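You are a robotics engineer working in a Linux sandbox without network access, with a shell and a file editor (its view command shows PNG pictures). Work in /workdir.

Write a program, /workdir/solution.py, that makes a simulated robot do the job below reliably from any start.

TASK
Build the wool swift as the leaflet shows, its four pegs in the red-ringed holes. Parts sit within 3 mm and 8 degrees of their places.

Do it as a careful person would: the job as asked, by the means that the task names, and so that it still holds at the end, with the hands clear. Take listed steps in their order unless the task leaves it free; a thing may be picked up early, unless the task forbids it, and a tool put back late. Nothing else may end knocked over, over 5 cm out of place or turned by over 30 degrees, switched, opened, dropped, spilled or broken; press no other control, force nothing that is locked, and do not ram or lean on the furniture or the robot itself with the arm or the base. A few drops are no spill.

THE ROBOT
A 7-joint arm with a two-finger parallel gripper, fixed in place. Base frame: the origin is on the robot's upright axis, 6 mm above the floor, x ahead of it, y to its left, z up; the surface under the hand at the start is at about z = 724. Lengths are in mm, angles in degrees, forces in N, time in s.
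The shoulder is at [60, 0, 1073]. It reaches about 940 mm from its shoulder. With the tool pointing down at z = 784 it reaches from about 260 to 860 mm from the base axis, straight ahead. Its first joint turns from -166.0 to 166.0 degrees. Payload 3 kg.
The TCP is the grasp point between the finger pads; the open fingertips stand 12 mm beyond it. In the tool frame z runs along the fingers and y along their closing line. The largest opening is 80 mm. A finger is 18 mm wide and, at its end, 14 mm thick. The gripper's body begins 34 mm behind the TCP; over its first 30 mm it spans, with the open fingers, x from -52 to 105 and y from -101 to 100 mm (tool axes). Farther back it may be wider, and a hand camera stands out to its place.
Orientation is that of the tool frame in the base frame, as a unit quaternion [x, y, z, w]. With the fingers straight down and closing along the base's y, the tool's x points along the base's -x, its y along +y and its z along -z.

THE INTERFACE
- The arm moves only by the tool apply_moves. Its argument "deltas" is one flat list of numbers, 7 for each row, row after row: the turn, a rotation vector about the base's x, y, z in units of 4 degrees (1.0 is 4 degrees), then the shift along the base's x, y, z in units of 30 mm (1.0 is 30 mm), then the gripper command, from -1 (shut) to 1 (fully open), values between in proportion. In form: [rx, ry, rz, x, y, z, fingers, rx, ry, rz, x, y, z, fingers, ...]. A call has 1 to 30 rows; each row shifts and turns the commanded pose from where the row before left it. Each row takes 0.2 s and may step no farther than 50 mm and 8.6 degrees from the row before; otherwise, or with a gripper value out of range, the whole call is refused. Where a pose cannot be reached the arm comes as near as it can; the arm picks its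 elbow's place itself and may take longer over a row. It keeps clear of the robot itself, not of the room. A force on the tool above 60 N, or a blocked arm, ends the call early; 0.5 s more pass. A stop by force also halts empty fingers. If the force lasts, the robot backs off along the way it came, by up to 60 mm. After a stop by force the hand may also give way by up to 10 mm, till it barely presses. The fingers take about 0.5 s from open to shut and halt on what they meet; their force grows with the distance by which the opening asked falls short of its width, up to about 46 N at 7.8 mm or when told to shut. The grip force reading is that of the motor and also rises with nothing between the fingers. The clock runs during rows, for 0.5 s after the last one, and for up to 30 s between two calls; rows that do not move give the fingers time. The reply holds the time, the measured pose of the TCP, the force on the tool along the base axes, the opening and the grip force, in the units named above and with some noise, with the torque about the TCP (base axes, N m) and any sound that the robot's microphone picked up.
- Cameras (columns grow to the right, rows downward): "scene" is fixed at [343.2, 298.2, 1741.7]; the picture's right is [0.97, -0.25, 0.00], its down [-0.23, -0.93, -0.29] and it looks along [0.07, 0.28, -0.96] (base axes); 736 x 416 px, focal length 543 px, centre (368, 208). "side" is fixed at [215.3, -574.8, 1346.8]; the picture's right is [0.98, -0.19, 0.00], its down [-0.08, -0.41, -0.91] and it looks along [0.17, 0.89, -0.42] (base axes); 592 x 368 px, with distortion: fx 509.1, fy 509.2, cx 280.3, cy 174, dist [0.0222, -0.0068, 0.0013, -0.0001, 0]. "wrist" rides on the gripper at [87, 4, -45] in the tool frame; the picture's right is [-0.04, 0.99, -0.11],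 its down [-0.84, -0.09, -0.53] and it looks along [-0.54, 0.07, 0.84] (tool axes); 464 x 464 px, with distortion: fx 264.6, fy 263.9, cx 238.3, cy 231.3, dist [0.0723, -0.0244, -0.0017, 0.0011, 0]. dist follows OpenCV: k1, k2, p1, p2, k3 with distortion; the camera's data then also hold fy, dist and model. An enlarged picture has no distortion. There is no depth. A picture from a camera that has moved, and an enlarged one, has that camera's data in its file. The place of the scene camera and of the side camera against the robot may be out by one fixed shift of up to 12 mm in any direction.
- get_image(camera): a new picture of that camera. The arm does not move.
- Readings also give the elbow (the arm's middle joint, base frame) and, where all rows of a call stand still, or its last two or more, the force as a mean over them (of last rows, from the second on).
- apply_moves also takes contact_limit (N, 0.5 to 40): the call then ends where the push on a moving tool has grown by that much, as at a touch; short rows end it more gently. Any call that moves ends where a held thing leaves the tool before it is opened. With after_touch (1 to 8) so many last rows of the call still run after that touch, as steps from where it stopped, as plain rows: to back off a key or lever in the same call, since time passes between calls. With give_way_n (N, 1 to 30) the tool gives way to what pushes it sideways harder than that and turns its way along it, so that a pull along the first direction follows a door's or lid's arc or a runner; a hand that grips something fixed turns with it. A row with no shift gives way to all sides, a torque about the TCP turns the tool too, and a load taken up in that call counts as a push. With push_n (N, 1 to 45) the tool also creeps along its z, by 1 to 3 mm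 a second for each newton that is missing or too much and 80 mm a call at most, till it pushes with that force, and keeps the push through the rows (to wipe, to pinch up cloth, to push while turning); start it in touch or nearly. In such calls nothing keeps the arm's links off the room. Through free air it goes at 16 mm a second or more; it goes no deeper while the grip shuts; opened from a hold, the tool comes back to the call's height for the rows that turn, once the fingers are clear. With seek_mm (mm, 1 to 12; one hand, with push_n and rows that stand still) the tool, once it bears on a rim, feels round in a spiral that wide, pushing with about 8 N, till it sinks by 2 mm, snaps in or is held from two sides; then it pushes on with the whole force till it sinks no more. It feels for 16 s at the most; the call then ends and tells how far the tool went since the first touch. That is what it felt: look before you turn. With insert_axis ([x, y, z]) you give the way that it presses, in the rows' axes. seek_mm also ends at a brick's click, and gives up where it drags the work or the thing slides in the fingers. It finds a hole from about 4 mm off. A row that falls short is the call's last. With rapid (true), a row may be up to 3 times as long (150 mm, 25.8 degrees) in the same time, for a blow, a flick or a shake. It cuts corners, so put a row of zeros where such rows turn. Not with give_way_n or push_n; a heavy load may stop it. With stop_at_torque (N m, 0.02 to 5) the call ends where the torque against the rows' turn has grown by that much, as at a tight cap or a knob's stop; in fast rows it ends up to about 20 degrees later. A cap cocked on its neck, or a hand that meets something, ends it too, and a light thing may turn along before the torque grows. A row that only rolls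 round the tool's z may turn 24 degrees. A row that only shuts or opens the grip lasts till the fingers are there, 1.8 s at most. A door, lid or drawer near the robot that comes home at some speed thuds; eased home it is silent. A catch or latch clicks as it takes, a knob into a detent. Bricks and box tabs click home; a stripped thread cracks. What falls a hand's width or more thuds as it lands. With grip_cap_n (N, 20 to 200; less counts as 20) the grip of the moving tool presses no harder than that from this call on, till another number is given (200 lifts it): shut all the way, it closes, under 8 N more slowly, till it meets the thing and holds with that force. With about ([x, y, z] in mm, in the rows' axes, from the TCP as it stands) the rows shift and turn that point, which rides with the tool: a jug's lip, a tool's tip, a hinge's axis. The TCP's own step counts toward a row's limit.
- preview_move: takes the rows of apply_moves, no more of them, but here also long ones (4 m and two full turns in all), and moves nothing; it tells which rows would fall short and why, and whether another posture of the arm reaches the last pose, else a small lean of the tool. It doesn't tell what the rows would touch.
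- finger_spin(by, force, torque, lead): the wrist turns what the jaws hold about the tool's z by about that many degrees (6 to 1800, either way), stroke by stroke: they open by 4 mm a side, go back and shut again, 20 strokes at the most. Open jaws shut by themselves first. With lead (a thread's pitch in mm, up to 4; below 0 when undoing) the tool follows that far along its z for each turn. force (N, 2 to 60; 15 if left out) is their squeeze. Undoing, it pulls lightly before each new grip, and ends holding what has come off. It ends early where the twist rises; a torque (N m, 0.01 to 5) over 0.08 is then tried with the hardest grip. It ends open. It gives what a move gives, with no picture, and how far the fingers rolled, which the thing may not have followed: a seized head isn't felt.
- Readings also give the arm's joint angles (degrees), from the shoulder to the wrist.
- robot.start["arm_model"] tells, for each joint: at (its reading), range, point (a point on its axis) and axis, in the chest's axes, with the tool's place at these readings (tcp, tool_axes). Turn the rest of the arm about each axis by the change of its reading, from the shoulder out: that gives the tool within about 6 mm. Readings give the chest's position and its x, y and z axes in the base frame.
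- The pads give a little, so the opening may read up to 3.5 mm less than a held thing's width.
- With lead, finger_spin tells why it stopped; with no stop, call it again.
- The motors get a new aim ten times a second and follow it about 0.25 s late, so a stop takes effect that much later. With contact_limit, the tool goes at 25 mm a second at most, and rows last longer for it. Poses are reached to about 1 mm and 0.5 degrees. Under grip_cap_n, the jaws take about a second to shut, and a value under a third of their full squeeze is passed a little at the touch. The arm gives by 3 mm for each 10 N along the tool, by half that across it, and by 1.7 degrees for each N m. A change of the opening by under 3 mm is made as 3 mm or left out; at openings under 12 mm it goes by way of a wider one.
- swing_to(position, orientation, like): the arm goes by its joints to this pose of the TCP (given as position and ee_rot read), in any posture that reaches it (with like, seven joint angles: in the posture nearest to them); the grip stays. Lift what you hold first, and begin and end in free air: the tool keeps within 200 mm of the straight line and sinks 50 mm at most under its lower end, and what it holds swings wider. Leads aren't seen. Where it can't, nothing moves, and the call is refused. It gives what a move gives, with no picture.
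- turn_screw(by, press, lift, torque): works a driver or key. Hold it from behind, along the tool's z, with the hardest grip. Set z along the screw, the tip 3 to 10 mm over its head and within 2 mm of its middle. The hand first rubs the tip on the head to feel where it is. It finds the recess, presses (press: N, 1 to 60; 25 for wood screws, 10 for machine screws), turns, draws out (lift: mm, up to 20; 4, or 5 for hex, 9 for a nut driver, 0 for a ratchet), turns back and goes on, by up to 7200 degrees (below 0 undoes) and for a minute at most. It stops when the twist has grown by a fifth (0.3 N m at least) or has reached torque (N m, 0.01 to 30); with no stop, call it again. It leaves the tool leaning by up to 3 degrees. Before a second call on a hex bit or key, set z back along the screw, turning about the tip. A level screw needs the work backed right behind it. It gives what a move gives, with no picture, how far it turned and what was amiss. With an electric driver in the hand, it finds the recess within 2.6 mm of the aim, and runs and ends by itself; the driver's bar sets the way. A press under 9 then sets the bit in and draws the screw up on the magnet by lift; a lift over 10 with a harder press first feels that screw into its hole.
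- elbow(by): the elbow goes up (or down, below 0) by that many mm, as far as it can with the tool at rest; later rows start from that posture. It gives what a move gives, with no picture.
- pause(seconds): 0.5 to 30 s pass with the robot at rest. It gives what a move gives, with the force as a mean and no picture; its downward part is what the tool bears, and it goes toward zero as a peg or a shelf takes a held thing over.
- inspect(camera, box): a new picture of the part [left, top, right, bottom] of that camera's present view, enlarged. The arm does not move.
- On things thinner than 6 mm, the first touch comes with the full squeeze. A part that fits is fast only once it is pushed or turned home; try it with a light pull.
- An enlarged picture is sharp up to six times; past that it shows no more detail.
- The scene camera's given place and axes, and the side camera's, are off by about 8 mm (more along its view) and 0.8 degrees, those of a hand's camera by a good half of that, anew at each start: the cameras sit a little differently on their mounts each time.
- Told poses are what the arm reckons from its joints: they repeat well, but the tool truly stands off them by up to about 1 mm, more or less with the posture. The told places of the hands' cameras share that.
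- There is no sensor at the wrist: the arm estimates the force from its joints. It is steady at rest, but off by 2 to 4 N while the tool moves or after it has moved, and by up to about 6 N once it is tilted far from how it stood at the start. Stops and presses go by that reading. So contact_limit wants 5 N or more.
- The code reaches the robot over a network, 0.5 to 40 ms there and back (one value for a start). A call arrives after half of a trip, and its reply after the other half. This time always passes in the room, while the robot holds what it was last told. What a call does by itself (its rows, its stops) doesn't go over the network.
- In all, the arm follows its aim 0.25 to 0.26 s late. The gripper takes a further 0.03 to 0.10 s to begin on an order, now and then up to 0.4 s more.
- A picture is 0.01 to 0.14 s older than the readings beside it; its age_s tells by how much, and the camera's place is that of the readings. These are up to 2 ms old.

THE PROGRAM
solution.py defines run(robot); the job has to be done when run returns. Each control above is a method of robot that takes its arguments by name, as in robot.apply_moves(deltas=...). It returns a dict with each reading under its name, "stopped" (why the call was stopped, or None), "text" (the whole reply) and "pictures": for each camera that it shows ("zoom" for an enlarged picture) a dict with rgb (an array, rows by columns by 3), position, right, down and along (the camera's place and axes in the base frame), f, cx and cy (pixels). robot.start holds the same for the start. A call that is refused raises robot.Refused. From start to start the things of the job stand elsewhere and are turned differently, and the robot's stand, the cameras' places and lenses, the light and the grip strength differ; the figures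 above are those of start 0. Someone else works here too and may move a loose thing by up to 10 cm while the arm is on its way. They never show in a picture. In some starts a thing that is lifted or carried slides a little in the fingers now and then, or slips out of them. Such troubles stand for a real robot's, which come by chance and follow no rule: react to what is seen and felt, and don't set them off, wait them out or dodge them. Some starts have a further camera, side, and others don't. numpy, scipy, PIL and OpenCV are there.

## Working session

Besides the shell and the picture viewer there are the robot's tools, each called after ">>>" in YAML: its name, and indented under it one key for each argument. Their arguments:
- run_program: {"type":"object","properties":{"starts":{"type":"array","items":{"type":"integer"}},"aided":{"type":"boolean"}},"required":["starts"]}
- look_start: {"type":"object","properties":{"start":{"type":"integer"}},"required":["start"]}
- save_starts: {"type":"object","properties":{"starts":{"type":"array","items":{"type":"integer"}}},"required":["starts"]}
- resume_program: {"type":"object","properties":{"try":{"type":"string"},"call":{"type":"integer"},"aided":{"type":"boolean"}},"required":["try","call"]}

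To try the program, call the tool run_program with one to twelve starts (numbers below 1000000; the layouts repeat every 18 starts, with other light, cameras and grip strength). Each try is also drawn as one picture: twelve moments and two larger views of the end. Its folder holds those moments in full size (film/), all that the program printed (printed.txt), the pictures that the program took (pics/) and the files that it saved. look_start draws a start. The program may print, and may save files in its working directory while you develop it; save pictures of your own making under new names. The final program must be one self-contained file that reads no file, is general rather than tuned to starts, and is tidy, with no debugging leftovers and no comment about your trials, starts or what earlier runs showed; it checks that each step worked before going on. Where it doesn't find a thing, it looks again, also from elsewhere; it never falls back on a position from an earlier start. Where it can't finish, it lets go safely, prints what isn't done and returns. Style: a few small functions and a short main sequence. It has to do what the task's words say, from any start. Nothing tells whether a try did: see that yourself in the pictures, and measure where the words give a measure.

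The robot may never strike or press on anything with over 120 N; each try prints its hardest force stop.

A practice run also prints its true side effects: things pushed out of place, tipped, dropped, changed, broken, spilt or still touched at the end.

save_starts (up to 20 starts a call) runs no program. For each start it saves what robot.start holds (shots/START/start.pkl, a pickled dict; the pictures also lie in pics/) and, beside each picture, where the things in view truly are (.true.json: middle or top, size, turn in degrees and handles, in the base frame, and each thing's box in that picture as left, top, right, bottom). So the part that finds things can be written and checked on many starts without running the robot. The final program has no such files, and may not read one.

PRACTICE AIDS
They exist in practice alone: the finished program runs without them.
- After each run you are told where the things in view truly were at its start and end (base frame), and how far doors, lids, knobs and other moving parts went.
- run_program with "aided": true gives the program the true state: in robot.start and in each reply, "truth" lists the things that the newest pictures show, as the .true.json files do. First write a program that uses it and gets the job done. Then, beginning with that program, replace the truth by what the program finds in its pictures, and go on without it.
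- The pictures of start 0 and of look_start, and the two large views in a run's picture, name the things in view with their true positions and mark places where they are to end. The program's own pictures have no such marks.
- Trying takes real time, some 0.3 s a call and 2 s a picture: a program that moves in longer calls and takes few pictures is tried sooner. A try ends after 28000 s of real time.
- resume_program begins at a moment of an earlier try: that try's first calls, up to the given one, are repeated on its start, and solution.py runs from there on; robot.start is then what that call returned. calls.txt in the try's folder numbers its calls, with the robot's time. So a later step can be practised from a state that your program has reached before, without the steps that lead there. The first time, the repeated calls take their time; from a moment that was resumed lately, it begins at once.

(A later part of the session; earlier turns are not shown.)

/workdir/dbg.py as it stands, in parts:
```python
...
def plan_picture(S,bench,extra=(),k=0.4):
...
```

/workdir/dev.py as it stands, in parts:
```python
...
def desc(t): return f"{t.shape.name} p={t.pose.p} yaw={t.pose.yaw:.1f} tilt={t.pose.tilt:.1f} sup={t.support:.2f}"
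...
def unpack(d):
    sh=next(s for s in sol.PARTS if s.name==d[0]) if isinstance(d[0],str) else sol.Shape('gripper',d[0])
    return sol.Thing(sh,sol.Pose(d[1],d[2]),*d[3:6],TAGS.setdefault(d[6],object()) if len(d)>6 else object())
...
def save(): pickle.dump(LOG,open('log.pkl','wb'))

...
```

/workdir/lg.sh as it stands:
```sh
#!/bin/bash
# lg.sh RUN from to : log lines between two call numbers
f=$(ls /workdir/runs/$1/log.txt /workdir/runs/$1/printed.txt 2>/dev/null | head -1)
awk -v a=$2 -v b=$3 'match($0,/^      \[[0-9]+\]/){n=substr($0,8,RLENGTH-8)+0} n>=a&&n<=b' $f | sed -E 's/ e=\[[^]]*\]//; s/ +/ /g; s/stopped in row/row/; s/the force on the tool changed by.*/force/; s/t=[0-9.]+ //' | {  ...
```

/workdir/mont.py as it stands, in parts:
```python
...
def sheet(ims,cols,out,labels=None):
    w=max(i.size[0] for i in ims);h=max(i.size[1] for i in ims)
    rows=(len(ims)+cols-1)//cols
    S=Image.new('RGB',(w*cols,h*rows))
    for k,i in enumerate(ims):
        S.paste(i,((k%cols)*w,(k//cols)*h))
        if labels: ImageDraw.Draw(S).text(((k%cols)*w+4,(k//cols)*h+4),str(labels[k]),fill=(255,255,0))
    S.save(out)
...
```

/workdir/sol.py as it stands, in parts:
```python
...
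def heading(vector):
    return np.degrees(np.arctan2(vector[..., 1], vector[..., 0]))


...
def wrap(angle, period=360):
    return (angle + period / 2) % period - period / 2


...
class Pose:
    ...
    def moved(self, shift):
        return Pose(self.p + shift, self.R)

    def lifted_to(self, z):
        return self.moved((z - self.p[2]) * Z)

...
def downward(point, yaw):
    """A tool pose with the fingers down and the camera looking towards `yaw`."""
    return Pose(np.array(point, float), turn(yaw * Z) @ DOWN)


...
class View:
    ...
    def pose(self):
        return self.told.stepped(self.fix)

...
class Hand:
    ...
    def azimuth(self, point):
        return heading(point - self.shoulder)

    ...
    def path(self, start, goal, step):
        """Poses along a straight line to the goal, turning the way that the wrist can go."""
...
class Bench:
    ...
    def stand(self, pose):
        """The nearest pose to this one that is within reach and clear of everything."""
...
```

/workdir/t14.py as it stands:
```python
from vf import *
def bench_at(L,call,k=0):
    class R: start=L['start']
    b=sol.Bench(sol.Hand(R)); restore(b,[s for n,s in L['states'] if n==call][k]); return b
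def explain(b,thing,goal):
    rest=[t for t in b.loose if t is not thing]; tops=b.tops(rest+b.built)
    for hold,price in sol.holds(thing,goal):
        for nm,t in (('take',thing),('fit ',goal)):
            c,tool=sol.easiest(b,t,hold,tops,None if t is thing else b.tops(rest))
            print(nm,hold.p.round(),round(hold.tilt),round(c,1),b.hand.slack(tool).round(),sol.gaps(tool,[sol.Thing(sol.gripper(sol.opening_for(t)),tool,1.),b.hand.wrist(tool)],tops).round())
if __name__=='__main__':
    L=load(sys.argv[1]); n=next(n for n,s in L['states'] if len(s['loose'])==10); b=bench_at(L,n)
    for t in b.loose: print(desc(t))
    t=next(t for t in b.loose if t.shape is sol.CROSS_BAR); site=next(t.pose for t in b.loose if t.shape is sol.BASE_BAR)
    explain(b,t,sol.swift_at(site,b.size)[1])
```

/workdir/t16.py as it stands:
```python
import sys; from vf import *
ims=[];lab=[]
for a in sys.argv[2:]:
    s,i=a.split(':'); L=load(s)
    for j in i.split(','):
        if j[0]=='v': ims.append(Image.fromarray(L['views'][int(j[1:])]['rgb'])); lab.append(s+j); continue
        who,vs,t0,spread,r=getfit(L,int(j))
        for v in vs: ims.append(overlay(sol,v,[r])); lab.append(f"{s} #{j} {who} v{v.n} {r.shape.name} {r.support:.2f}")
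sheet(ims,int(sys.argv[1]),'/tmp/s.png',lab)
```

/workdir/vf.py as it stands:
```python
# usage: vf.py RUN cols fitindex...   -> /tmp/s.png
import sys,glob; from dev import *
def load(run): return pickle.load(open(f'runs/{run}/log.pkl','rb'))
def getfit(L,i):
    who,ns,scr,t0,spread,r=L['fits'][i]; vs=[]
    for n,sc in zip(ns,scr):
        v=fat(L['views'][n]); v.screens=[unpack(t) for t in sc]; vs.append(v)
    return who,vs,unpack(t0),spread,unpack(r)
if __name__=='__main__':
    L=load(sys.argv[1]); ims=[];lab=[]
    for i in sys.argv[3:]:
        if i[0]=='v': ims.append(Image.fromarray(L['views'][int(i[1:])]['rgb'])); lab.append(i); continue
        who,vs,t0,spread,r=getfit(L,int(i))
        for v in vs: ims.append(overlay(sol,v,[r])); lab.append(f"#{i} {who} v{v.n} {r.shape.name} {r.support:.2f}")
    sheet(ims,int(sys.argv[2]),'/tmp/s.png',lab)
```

View /workdir/runs/036_start42/film.png

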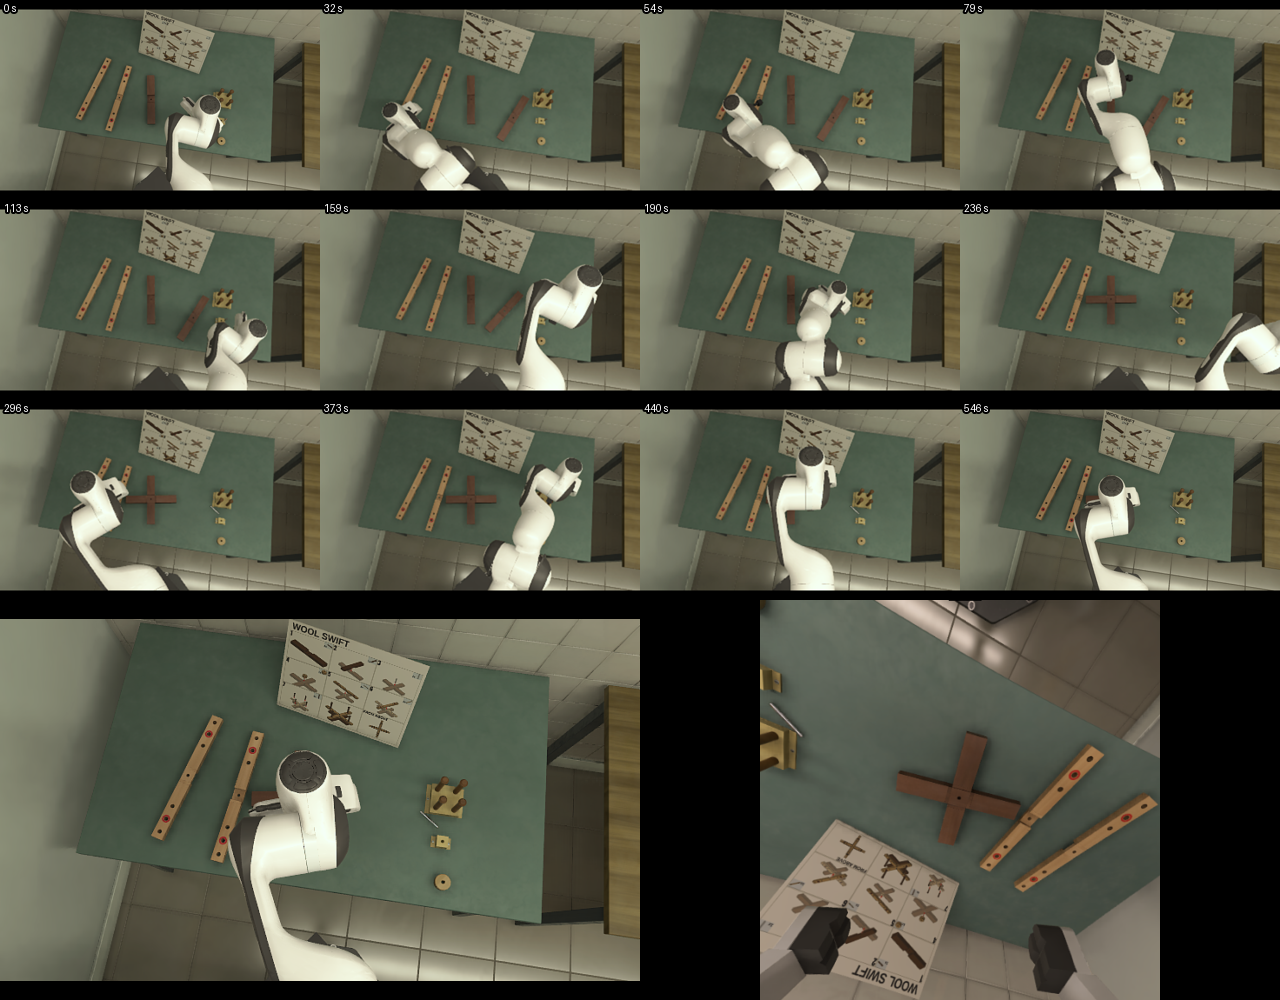

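```bash
cd /workdir && cat > t33.py <<'E'
import sys; from vf import *
# the view that shows a point best: RUN:x,y  or RUN:name (last found)
ims=[];lab=[]
for a in sys.argv[2:]:
    s,q=a.split(':'); L=load(s); z=L['states'][-1][1]['z']
    if q[0].isalpha():
        t=[unpack(f[5]) for f in L['fits'] if f[0]=='sight' and f[5][0].startswith(q)][-1]; p=t.middle; print(s,desc(t),p,sol.heading(t.pose.R[:,2]))
    else: p=np.r_[[float(x) for x in q.split(',')],z+5]
    best=None
    for n in sorted(L['views'])[-45:]:
        d=L['views'][n]; loc=np.array([(p-d['position'])@d[k] for k in('right','down','along')]); px=loc[:2]/loc[2]*d['f']+[d['cx'],d['cy']]
        sc=-np.abs(px-232).max()/150-abs(np.log(d['f']/loc[2]/2.2))
        if loc[2]>0 and (best is None or sc>best[0]): best=(sc,n)
    ims.append(Image.fromarray(L['views'][best[1]]['rgb'])); lab.append(f'{s} v{best[1]}')
sheet(ims,int(sys.argv[1]),'/tmp/s.png',lab)
E
python3 t33.py 3 036_start40:383,519 036_start41:spacer 036_start42:spindle 036_start43:601,453 036_start45:spindle 036_start48:251,368
```

```text
036_start41 spacer disc p=[ 734.41 -426.46  735.57] yaw=0.0 tilt=0.0 sup=0.92 [ 734.41 -426.46  745.23] 0.0
036_start42 spindle p=[606.8  260.35 741.15] yaw=-113.9 tilt=90.0 sup=0.48 [607.93 226.8  741.15] -88.05811243424795
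036_start45 spindle p=[ 489.56 -294.91  738.72] yaw=31.1 tilt=90.0 sup=0.48 [ 506.58 -266.32  738.72] 59.232340304600484/workdir/t33.py:12: RuntimeWarning: invalid value encountered in log
  sc=-np.abs(px-232).max()/150-abs(np.log(d['f']/loc[2]/2.2))
```

View /tmp/s.png

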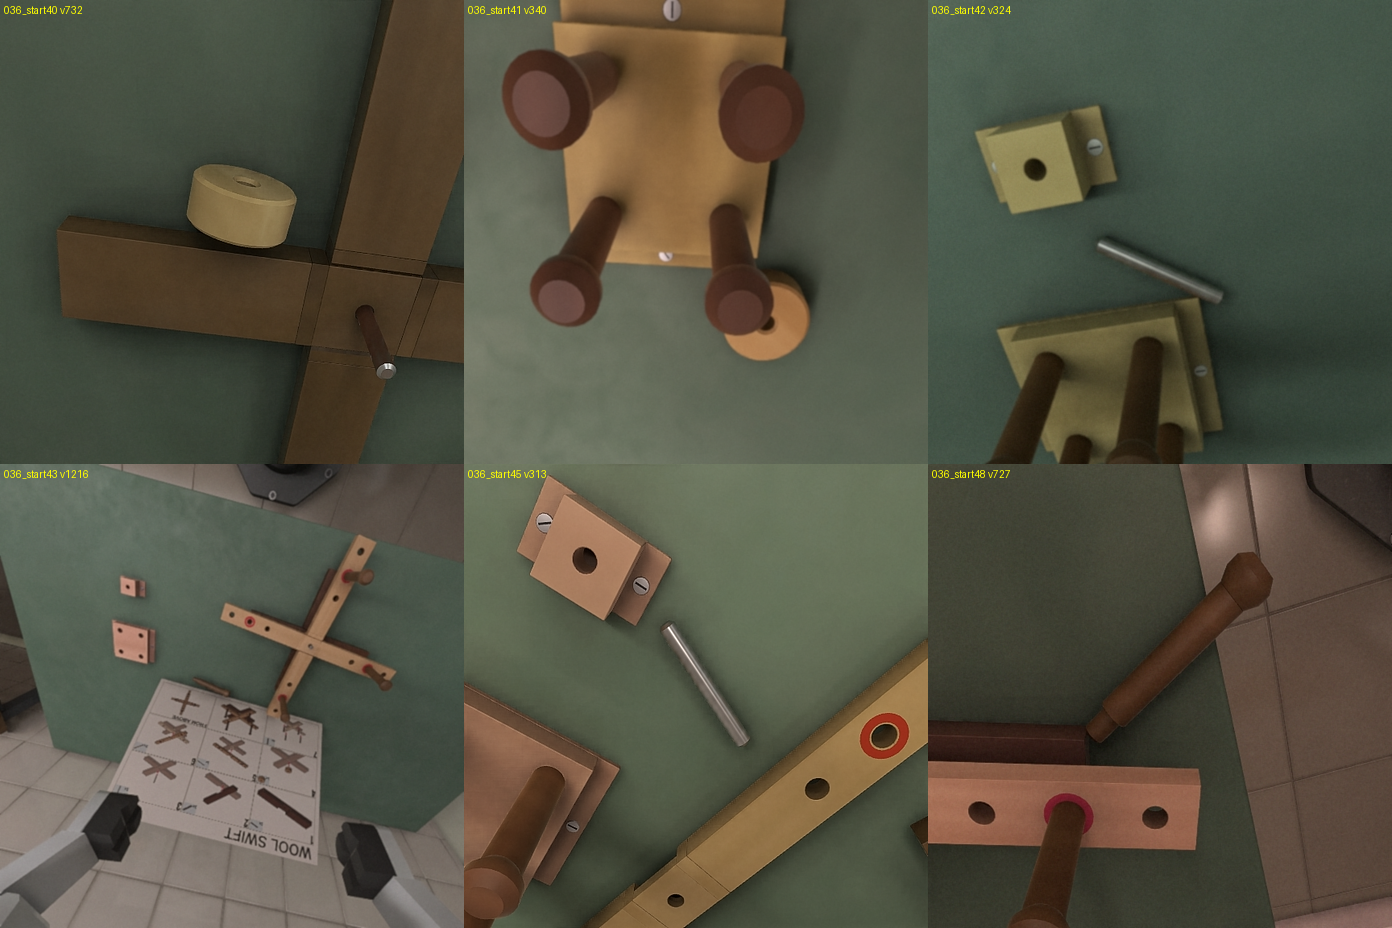

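View /workdir/runs/036_start50/film.png

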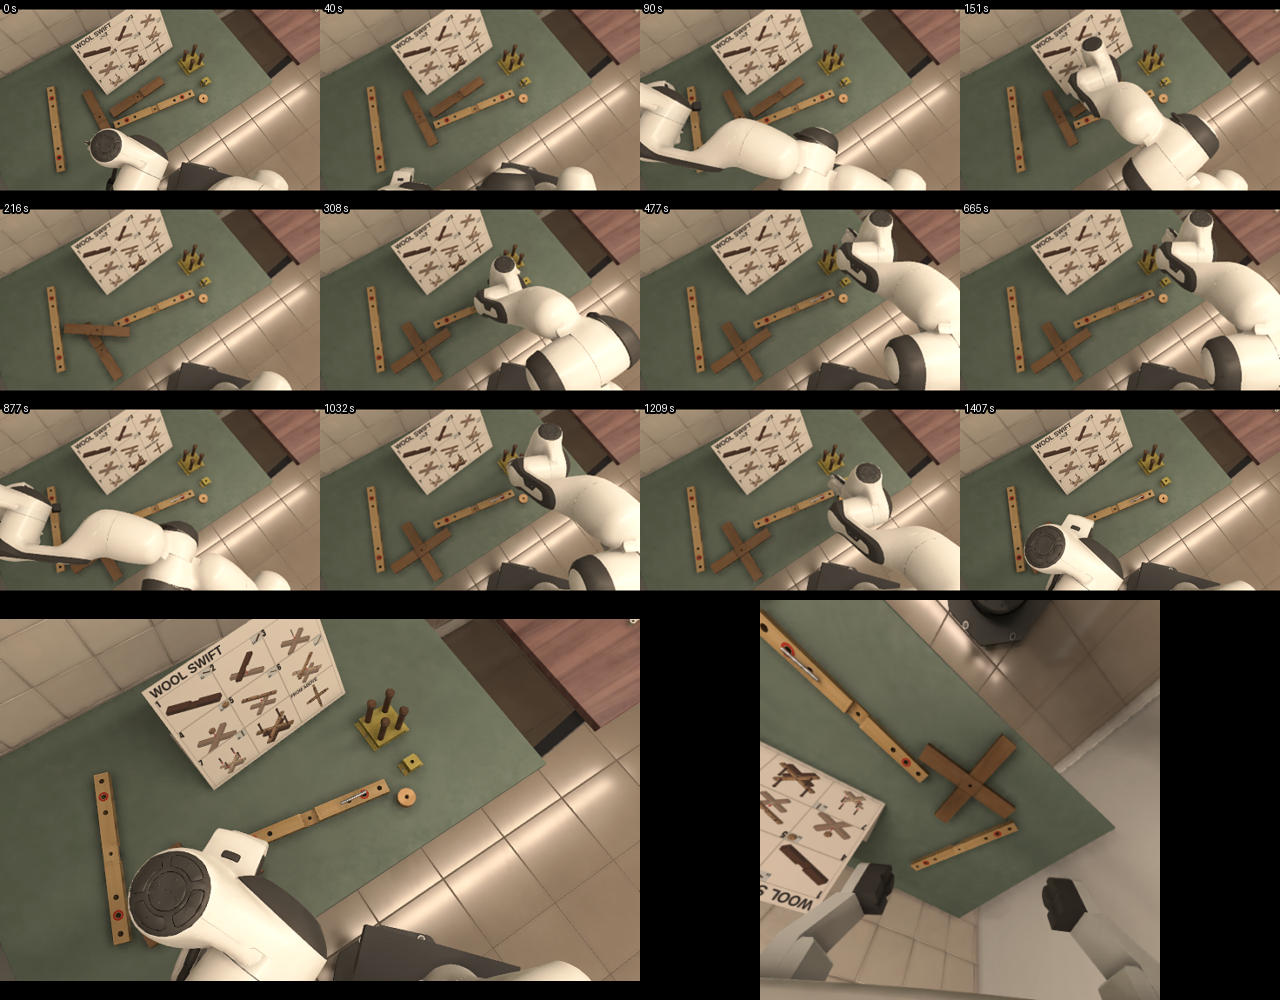

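```bash
cd /workdir && ./lg.sh 036_start48 440 626 | grep -v -E 'find_standing|lying_rods|swing|w=(80|79)' | cut -c1-175 | head -90
```

```text
 fit#245 sight [460] peg p=[721.41 319.69 736.62] yaw=0.0 tilsup=0.98 d=[0.02 0.37 0.02] [0. 0. 0.]
 [461] apply n=2 p=[720.7, 319.2, 889.5] F=[-0.7, -2.9, -0.6] w=32.7 
 [462] apply n=2 p=[720.7, 319.3, 864.7] F=[0.6, -2.2, 0.3] w=32.7 
 [463] apply {'contact_limit': 10} n=10 p=[721.0, 319.1, 830.0] F=[-0.2, -2.3, 0.9] w=32.7 
 [464] apply n=2 p=[721.0, 319.2, 830.1] F=[0.9, -2.5, 0.6] w=19.1 
 [465] apply {'contact_limit': 20} n=7 p=[720.7, 319.0, 859.8] F=[-0.3, -1.5, -1.0] w=19.1 
 fit#246 fit_ends [466] peg p=[721.12 319.22 766.44] yaw=45.0 tilsup=0.94 d=[0.04 0.36 0.16] [-0.05 0.02 -0. ]
 [467] apply n=7 p=[720.0, 318.7, 989.6] F=[-0.5, -1.5, -1.0] w=19.1 
 [468] apply n=20 p=[383.8, 626.7, 989.6] F=[0.5, -1.1, 0.2] w=19.1 
 [469] apply n=5 p=[384.0, 626.4, 899.7] F=[0.9, -0.6, -0.2] w=19.1 
 [471] apply n=7 p=[253.2, 632.2, 899.1] F=[1.6, -1.8, -0.4] w=19.1 
 fit#247 refit [470, 472] upper arm p=[379.16 496.42 770.14] yaw=117.8 tilsup=0.99 d=[ 0.57 -0.72 0.33] [ 0.05 -0.07 -0.01]
 [473] apply n=4 p=[319.1, 610.8, 895.5] F=[0.3, -1.7, -0.5] w=19.1 
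 fit#248 fit_ends [474] peg p=[318.73 611.64 802.53] yaw=88.0 tilsup=0.93 d=[-0.02 0.02 0.02] [0. 0.01 0. ]
 [475] apply n=3 p=[318.4, 610.4, 883.9] F=[0.9, -1.7, -0.9] w=19.1 
 [476] apply n=2 p=[318.4, 610.4, 883.8] F=[0.9, -1.7, -0.8] w=19.1 
 [477] apply n=2 p=[317.6, 611.4, 883.8] F=[0.7, -2.4, -1.4] w=19.1 
 [478] apply n=2 p=[318.3, 610.5, 883.9] F=[0.4, -2.1, -1.4] w=19.1 
 [479] apply {'contact_limit': 7} n=11 p=[318.2, 610.8, 865.1] F=[-0.5, -2.1, 0.3] w=19.1 
 [480] apply n=2 p=[318.2, 610.8, 865.1] F=[-0.5, -1.9, 0.2] w=33.1 
 [481] apply n=7 p=[318.1, 610.8, 904.9] F=[-0.3, -1.1, -1.8] w=33.1 
 fit#249 refit [484, 486] upper arm p=[379.27 496.46 770.15] yaw=117.9 tilsup=0.99 d=[-0.01 -0.12 0.34] [ 0.03 -0.21 0.1 ]
 fit#250 check_part [484, 486] peg p=[318.06 611.26 772.47] yaw=117.9 tilsup=0.95 d=[-0.12 0.3 0.81] [0.19 0.07 0. ]
 misfit 0.82
== call 486: step 9 peg
Setback: the arm did not get to [ 253. 634. 1325.] (None)
== call 487: step 9 peg
Setback: the arm did not get to [ 254. 633. 1327.] (None)
== call 488: step 9 peg
Setback: the arm did not get to [ 254. 633. 1327.] (None)
== call 489: step 9 peg
Setback: the arm did not get to [ 253. 632. 1327.] (None)
== call 490: step 9 peg
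 fit#251 find_swift [492, 494] upper arm p=[378.79 495.59 769.81] yaw=118.0 tilsup=0.75 d=[-0.55 0.83 0. ] [0. 0. 0.02]
 fit#252 find_swift [492, 494] upper arm p=[378.8 495.52 769.81] yaw=118.0 tilsup=0.76 d=[ 6.48 -2.85 0. ] [0. 0. 0.45]
 fit#357 sight [579] peg p=[749.9 214.25 739.61] yaw=120.0 tilsup=0.41 d=[-0.01 -0.63 3.38] [-2.03 -0. 0. ]
 [580] apply n=2 p=[725.4, 254.8, 800.9] F=[-0.7, -1.7, -1.3] w=32.5 
 [581] apply n=2 p=[722.3, 256.3, 781.9] F=[0.3, -0.9, -0.4] w=32.5 
 [582] apply {'contact_limit': 10} n=10 p=[722.0, 256.3, 747.4] F=[0.8, -1.8, 0.2] w=32.5 
 [583] apply n=2 p=[722.1, 256.3, 747.0] F=[0.5, -2.0, 0.3] w=13.5 
 [584] apply {'contact_limit': 20} n=6 p=[722.1, 256.3, 777.1] F=[0.2, -1.1, -3.3] w=13.5 
 [585] apply n=7 p=[722.1, 256.4, 904.8] F=[-0.3, -1.1, -1.1] w=13.5 
 [586] apply n=30 p=[119.0, 680.0, 904.8] F=[0.9, -3.1, -1.7] w=13.5 
 [587] apply n=1 p=[119.2, 679.7, 904.9] F=[1.2, -2.9, -1.7] w=13.5 
 [588] apply n=7 p=[120.0, 679.8, 765.2] F=[-0.3, -2.2, -1.6] w=13.5 
 [589] apply n=3 p=[120.0, 680.0, 752.6] F=[1.3, -1.9, -0.1] w=13.5 
 [590] apply {'contact_limit': 7} n=4 p=[120.0, 680.2, 747.1] F=[1.0, -1.1, 0.1] w=13.5 
 [591] apply n=2 p=[120.0, 680.2, 747.1] F=[1.1, -1.1, 0.1] w=32.5 
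 [592] apply n=7 p=[119.5, 679.6, 786.5] F=[0.3, -1.2, -3.2] w=32.5 
== call 592: step 9 peg
 [593] apply n=26 p=[119.5, 680.1, 801.9] F=[1.0, -0.7, -0.9] w=32.5 
 fit#358 sight [595] peg p=[171.61 703.26 739.28] yaw=-155.0 tilsup=0.63 d=[-0.02 0.68 -6.17] [-0.06 0. 0. ]
 [596] apply n=2 p=[119.3, 680.0, 801.8] F=[1.1, -0.9, -1.0] w=33.4 
 [597] apply n=30 p=[104.4, 670.6, 795.2] F=[0.7, -0.8, -0.4] w=33.4 
 [598] apply n=1 p=[104.6, 670.6, 795.3] F=[0.6, -0.9, -0.4] w=33.4 
 [599] apply n=2 p=[104.4, 670.8, 786.2] F=[-0.1, -1.2, -0.4] w=33.4 
 [600] apply {'contact_limit': 10} n=10 p=[104.8, 671.3, 750.8] F=[-0.2, -1.1, -0.4] w=33.4 
 [601] apply n=2 p=[104.8, 671.3, 750.9] F=[0.3, -1.2, -1.7] w=13.5 
 [602] apply {'contact_limit': 20} n=6 p=[105.0, 671.1, 780.0] F=[0.9, -1.0, -2.4] w=13.5 
 [603] apply n=7 p=[105.3, 670.6, 930.9] F=[0.2, -0.5, -1.8] w=13.5 
 [604] apply n=22 p=[502.6, 399.4, 930.0] F=[-1.7, -2.1, -0.3] w=13.5 
 [605] apply n=3 p=[501.9, 400.2, 895.3] F=[0.2, -1.8, 0.0] w=13.5 
 [607] apply n=7 p=[375.3, 370.7, 894.7] F=[1.6, -2.1, 0.7] w=13.5 
 fit#359 refit [606, 608] upper arm p=[378.84 495.58 769.7 ] yaw=118.0 tilsup=0.98 d=[ 0.03 -0.06 -0.11] [0.01 0.06 0.02]
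 [609] apply n=4 p=[441.9, 372.3, 876.8] F=[0.2, -2.4, 0.0] w=13.5 
 fit#360 fit_ends [610] peg p=[439.48 381.36 803.81] yaw=102.9 tilsup=0.58 d=[ 0.49 -0.27 1.7 ] [0.05 0. 0. ]
 fit#361 fit_ends [610] peg p=[439.87 381.34 804.08] yaw=102.9 tilsup=0.61 d=[ 0.38 -0.63 2.97] [-0.39 -0.3 -0. ]
 fit#362 fit_ends [610] peg p=[440.96 378.55 792.38] yaw=102.9 tilsup=0.52 d=[-2.58 -1.09 -1.73] [-0.76 1.78 0. ]
 fit#363 fit_ends [610] peg p=[440.08 380.66 789.18] yaw=102.9 tilsup=0.46 d=[-0.33 -0.69 3.07] [-0.39 0.15 0.01]
 [611] apply n=3 p=[442.2, 371.7, 863.0] F=[1.7, -1.6, 1.1] w=13.5 
 [612] apply n=2 p=[441.0, 371.1, 863.4] F=[1.7, -1.3, 0.4] w=13.5 
 [613] apply n=2 p=[442.1, 371.5, 864.2] F=[0.9, -1.3, -0.4] w=13.5 
 [614] apply {'contact_limit': 7} n=11 p=[442.6, 371.0, 843.7] F=[-0.3, -1.4, 0.1] w=13.5 
 [615] apply n=2 p=[441.1, 371.6, 843.8] F=[0.2, -2.4, -0.3] w=13.5 
 [616] apply n=2 p=[442.2, 372.0, 843.9] F=[-0.5, -2.2, -0.2] w=13.5 
 [617] apply n=2 p=[441.5, 370.7, 843.7] F=[0.1, -1.5, -0.1] w=13.5 
 [618] apply n=2 p=[441.5, 370.7, 843.7] F=[0.2, -1.4, -0.2] w=32.5 ['heard: thud']
 [619] apply n=7 p=[441.6, 370.7, 883.8] F=[-0.3, -1.4, -0.7] w=32.5 
 fit#364 refit [623, 625] upper arm p=[378.61 495.68 769.48] yaw=117.4 tilsup=0.96 d=[ 0.2 0.15 -0.33] [-0.03 -0.01 -0.59]
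 fit#365 check_part [623, 625] peg p=[440.06 382.53 770.53] yaw=117.4 tilsup=0.23 d=[ 1.48 -2.54 -1.13] [ 1.27 1.19 -0.01]
Setback: the peg does not sit in its place
== call 625: step 9 peg
```

```bash
cd /workdir && python3 - <<'E'
from t14 import *
L=load('036_start48'); b=bench_at(L,486)
for t in b.loose: print(desc(t),t.middle,sol.heading(t.pose.R[:,2]))
t=b.loose[0]; ahead=b.hand.azimuth(t.middle)+30
tool=sol.downward(t.middle,ahead+sol.wrap(sol.heading(t.pose.R[:,2])-ahead,180)); g=b.stand(tool.moved(60*sol.Z)); print(g.p,g.yaw)
v=fat(L['views'][486]); start=v.screens[0].pose; print(start.p,start.yaw)
b.hand.pose=start
tops=np.vstack([b.tops(),b.area])
for z in (1000,1200,1320): print([int(b.gap([p],tops)) for p in b.hand.path(start.lifted_to(z),g.lifted_to(z),12)])
plan_picture(sol,b).save('/tmp/s.png')
E
./lg.sh 036_start48 482 490 j; grep -E 'lying_rods' runs/036_start48/log.txt | grep 'peg' | sort -t= -k5 | awk '{print}' | cut -c1-150 | tail -8
```

```text
peg p=[879.28 124.79 739.46] yaw=-140.0 tilt=87.9 sup=0.72 [842.15  90.33 741.32] -137.13963743132672
[ 699.1    73.8  1297.32] -137.13963743132672
[253.37 634.17 944.9 ] -92.57599059344831
[40, 40, 40, 40, 40, 40, 40, 40, 40, 40, 40, 40, 40, 40, 40, 40, 40, 40, 40, 40, 40, 40, 40, 40, 40, 40, 40, 40, 40, 40, 40, 40, 40, 40, 40, 40, 40, 40, 40, 40, 40, 40, 40, 40, 40, 40, 40, 40, 40, 40, 40, 40, 40, 40, 40, 36, 25, 14, 2, -10, -21]
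[40, 40, 40, 40, 40, 40, 40, 40, 40, 40, 40, 40, 40, 40, 40, 40, 40, 40, 40, 40, 40, 40, 40, 40, 40, 40, 40, 40, 40, 40, 40, 40, 40, 40, 40, 40, 40, 40, 40, 40, 40, 40, 40, 40, 40, 40, 40, 40, 40, 40, 40, 40, 40, 40, 40, 36, 25, 14, 2, -10, -21]
[40, 40, 40, 40, 40, 40, 40, 40, 40, 40, 40, 40, 40, 40, 40, 40, 40, 40, 40, 40, 40, 40, 40, 40, 40, 40, 40, 40, 40, 40, 40, 40, 40, 40, 40, 40, 40, 40, 40, 40, 40, 40, 40, 40, 40, 40, 40, 40, 40, 40, 40, 40, 40, 40, 40, 39, 28, 17, 12, 12, 12]
 [482] apply n=2 p=[318.0, 610.8, 904.8] F=[-0.4, -1.2, -1.9] w=80.0 j=[70, 31, -4, 101, 2, 48, -22] 
 [483] apply n=3 p=[384.4, 628.0, 944.8] F=[0.1, -2.7, -0.9] w=80.0 j=[68, 35, -6, 87, 4, 58, -27] 
 [485] apply n=5 p=[253.4, 634.1, 944.8] F=[1.3, -1.3, 0.1] w=80.0 j=[76, 27, -3, 100, 1, 53, -15] 
 fit#249 refit [484, 486] upper arm p=[379.27 496.46 770.15] yaw=117.9 tilsup=0.99 d=[-0.01 -0.12 0.34] [ 0.03 -0.21 0.1 ]
 fit#250 check_part [484, 486] peg p=[318.06 611.26 772.47] yaw=117.9 tilsup=0.95 d=[-0.12 0.3 0.81] [0.19 0.07 0. ]
 misfit 0.82
== call 486: step 9 peg
 [487] apply n=11 p=[253.9, 633.1, 1300.4] F=[0.1, -1.9, -2.2] w=80.0 j=[74, 38, -3, 28, 2, 114, -15] ['out of reach, approached as far as the arm can: row 10 (row 10: the arm is stretched; short by 2
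Setback: the arm did not get to [ 253. 634. 1325.] (None)
== call 487: step 9 peg
 [488] apply n=2 p=[253.8, 632.9, 1301.3] F=[0.2, -1.4, -2.9] w=80.0 j=[74, 38, -3, 28, 2, 114, -15] ['out of reach, approached as far as the arm can: row 1 (row 1: the arm is stretched; short by 26.0
Setback: the arm did not get to [ 254. 633. 1327.] (None)
== call 488: step 9 peg
 [489] apply n=2 p=[253.2, 632.1, 1301.9] F=[-0.1, -1.4, -3.0] w=80.0 j=[74, 38, -3, 28, 2, 115, -15] ['out of reach, approached as far as the arm can: row 1 (row 1: the arm is stretched; short by 25.
Setback: the arm did not get to [ 254. 633. 1327.] (None)
== call 489: step 9 peg
 [490] apply n=2 p=[252.8, 631.0, 1303.4] F=[0.0, -1.5, -2.4] w=80.0 j=[74, 36, -3, 31, 2, 113, -15] ['out of reach, approached as far as the arm can: row 1 (row 1: the arm is stretched; short by 24.0
Setback: the arm did not get to [ 253. 632. 1327.] (None)
== call 490: step 9 peg
   fit#353 lying_rods [567, 569, 571] peg p=[696.32 302.3  739.35] yaw=-60.0 tilt=87.9 sup=0.59 d=[-0.01 -0.78 -3.95] [-0.59  0.    0.  ]
   fit#240 lying_rods [448, 450, 452] peg p=[745.48 219.93 739.56] yaw=120.0 tilt=87.9 sup=0.60 d=[-0.02 -0.83  1.72] [-1.56 -0.   -0.  ]
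   fit#148 lying_rods [388, 390, 392] peg p=[751.   211.4  739.51] yaw=120.0 tilt=87.9 sup=0.60 d=[-0.02 -1.19  0.32] [-1.57  0.   -0.  ]
   fit#278 lying_rods [507, 509, 511] peg p=[751.   211.01 739.51] yaw=120.0 tilt=87.9 sup=0.63 d=[-0.02 -1.68  0.17] [-1.34  0.   -0.  ]
   fit#354 lying_rods [567, 569, 571] peg p=[751.13 211.03 739.47] yaw=120.0 tilt=87.9 sup=0.64 d=[-0.03 -1.05 -1.18] [-1.36 -0.   -0.  ]
   fit#239 lying_rods [448, 450, 452] peg p=[690.54 310.59 739.28] yaw=-60.0 tilt=87.9 sup=0.65 d=[-0.03 -1.42 -6.39] [-0.91  0.    0.  ]
   fit#501 lying_rods [693, 695, 697] peg p=[235.66 317.35 739.3 ] yaw=70.0 tilt=87.9 sup=0.72 d=[ 0.1  -3.68 -2.3 ] [-2.97  0.    0.  ]
   fit#500 lying_rods [693, 695, 697] peg p=[265.21 415.7  739.43] yaw=-110.0 tilt=87.9 sup=0.83 d=[ 0.1  -2.19  1.08] [-3.65  0.    0.  ]
```

```bash
cd /workdir && python3 t16.py 3 036_start48:354,357,358,360
```

```text
(no output)
```

View /tmp/s.png

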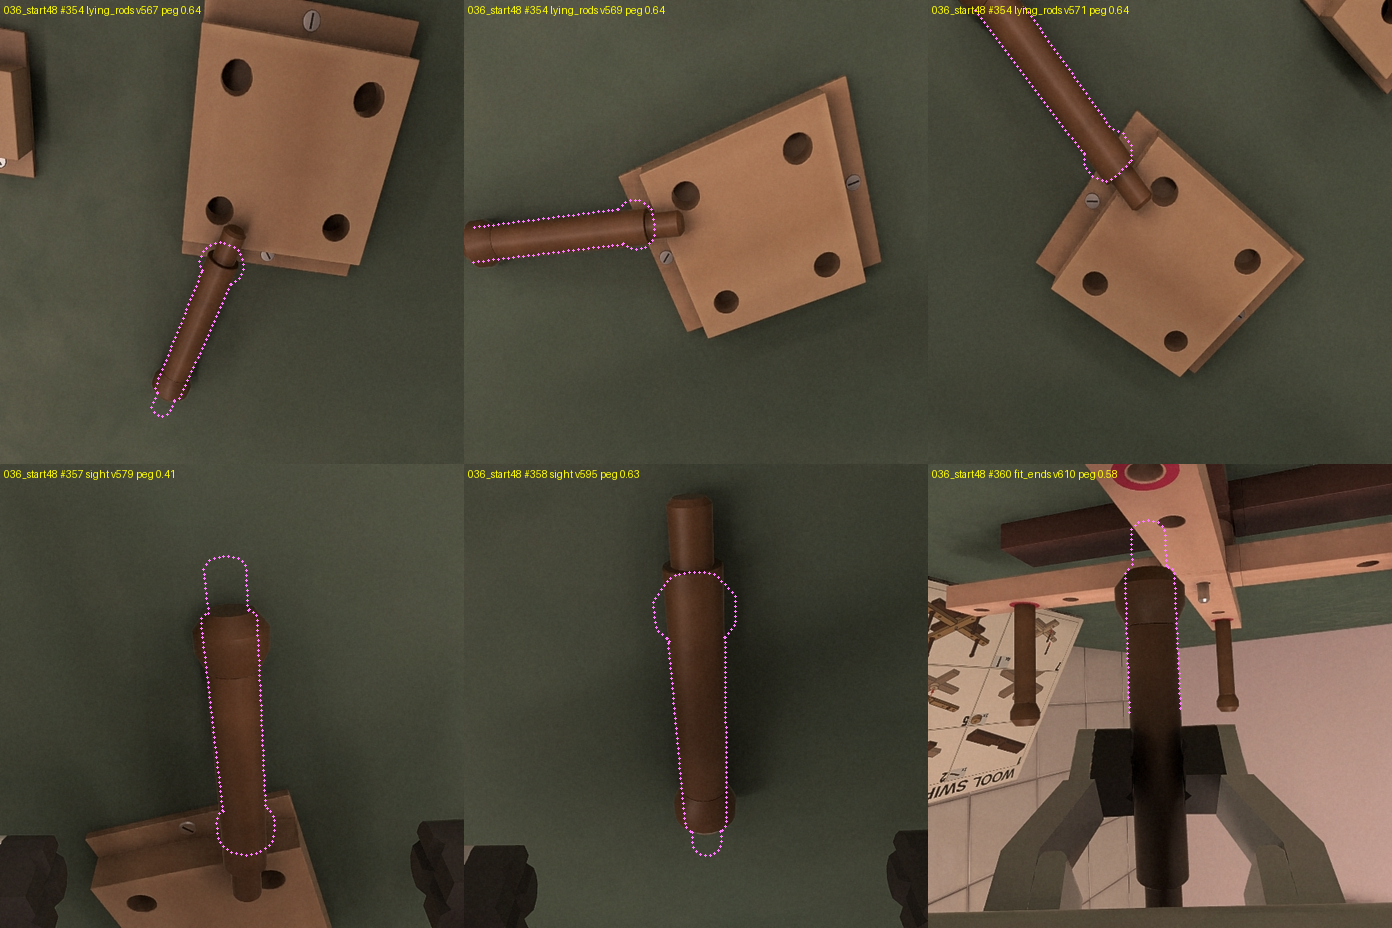

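```bash
cd /workdir && ls && wc -l src/*.py && cat build.sh stub.py inj.py res.sh ed.py
```

```text
__pycache__
base.py
build.sh
dbg.py
dev.py
ed.py
inj.py
lg.sh
mont.py
pics
res.sh
runs
safe_1.py
sh.py
shots
sm.sh
sol.py
solution.py
src
src_v1
src_v2
src_v3
src_v4
start0
stub.py
t1.py
t10.py
t11.py
t12.py
t13.py
t14.py
t15.py
t16.py
t17.py
t18.py
t19.py
t2.py
t20.py
t21.py
t22.py
t23.py
t24.py
t25.py
t26.py
t27.py
t28.py
t29.py
t3.py
t30.py
t31.py
t32.py
t33.py
t4.py
t5.py
t6.py
t7.py
t8.py
t9.py
vf.py
  437 src/a_vision.py
  158 src/b_hand.py
   95 src/c_find.py
  343 src/d_bench.py
  176 src/e_plan.py
  278 src/f_work.py
   93 src/g_run.py
 1580 total
#!/bin/bash
cd /workdir; cat src/[a-z]_*.py > sol.py; python3 -c "import sol"
import sys; sys.path.insert(0,'/workdir')
from dev import *
def run(robot): drive(robot)
import sys; sys.path.insert(0,'/workdir')
from dev import *
def run(robot):
    sol.TRIES_PER_STEP=7
    drive(robot,hook=dropper({'spindle':0.75,'peg':0.15,'base bar':.25,'cross bar':.3,'spacer disc':.5,'lower arm':.3,'upper arm':.3}))
#!/bin/bash
cat > /workdir/solution.py <<F
import sys; sys.path.insert(0,'/workdir')
from dev import *
def run(robot):
    sol.TRIES_PER_STEP=${3:-5}
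    drive(robot,resume=('$1',$2))
F
def sub(f,a,b):
    f=f if '.' in f else __import__('glob').glob(f'/workdir/src/{f}_*.py')[0]
    s=open(f).read(); assert s.count(a)==1,(f,a,s.count(a)); open(f,'w').write(s.replace(a,b))
def cut(f,a,b,new):
    f=f if '.' in f else __import__('glob').glob(f'/workdir/src/{f}_*.py')[0]
    s=open(f).read(); i=s.index(a); j=s.index(b,i) if b else len(s); open(f,'w').write(s[:i]+new+s[j:])
```

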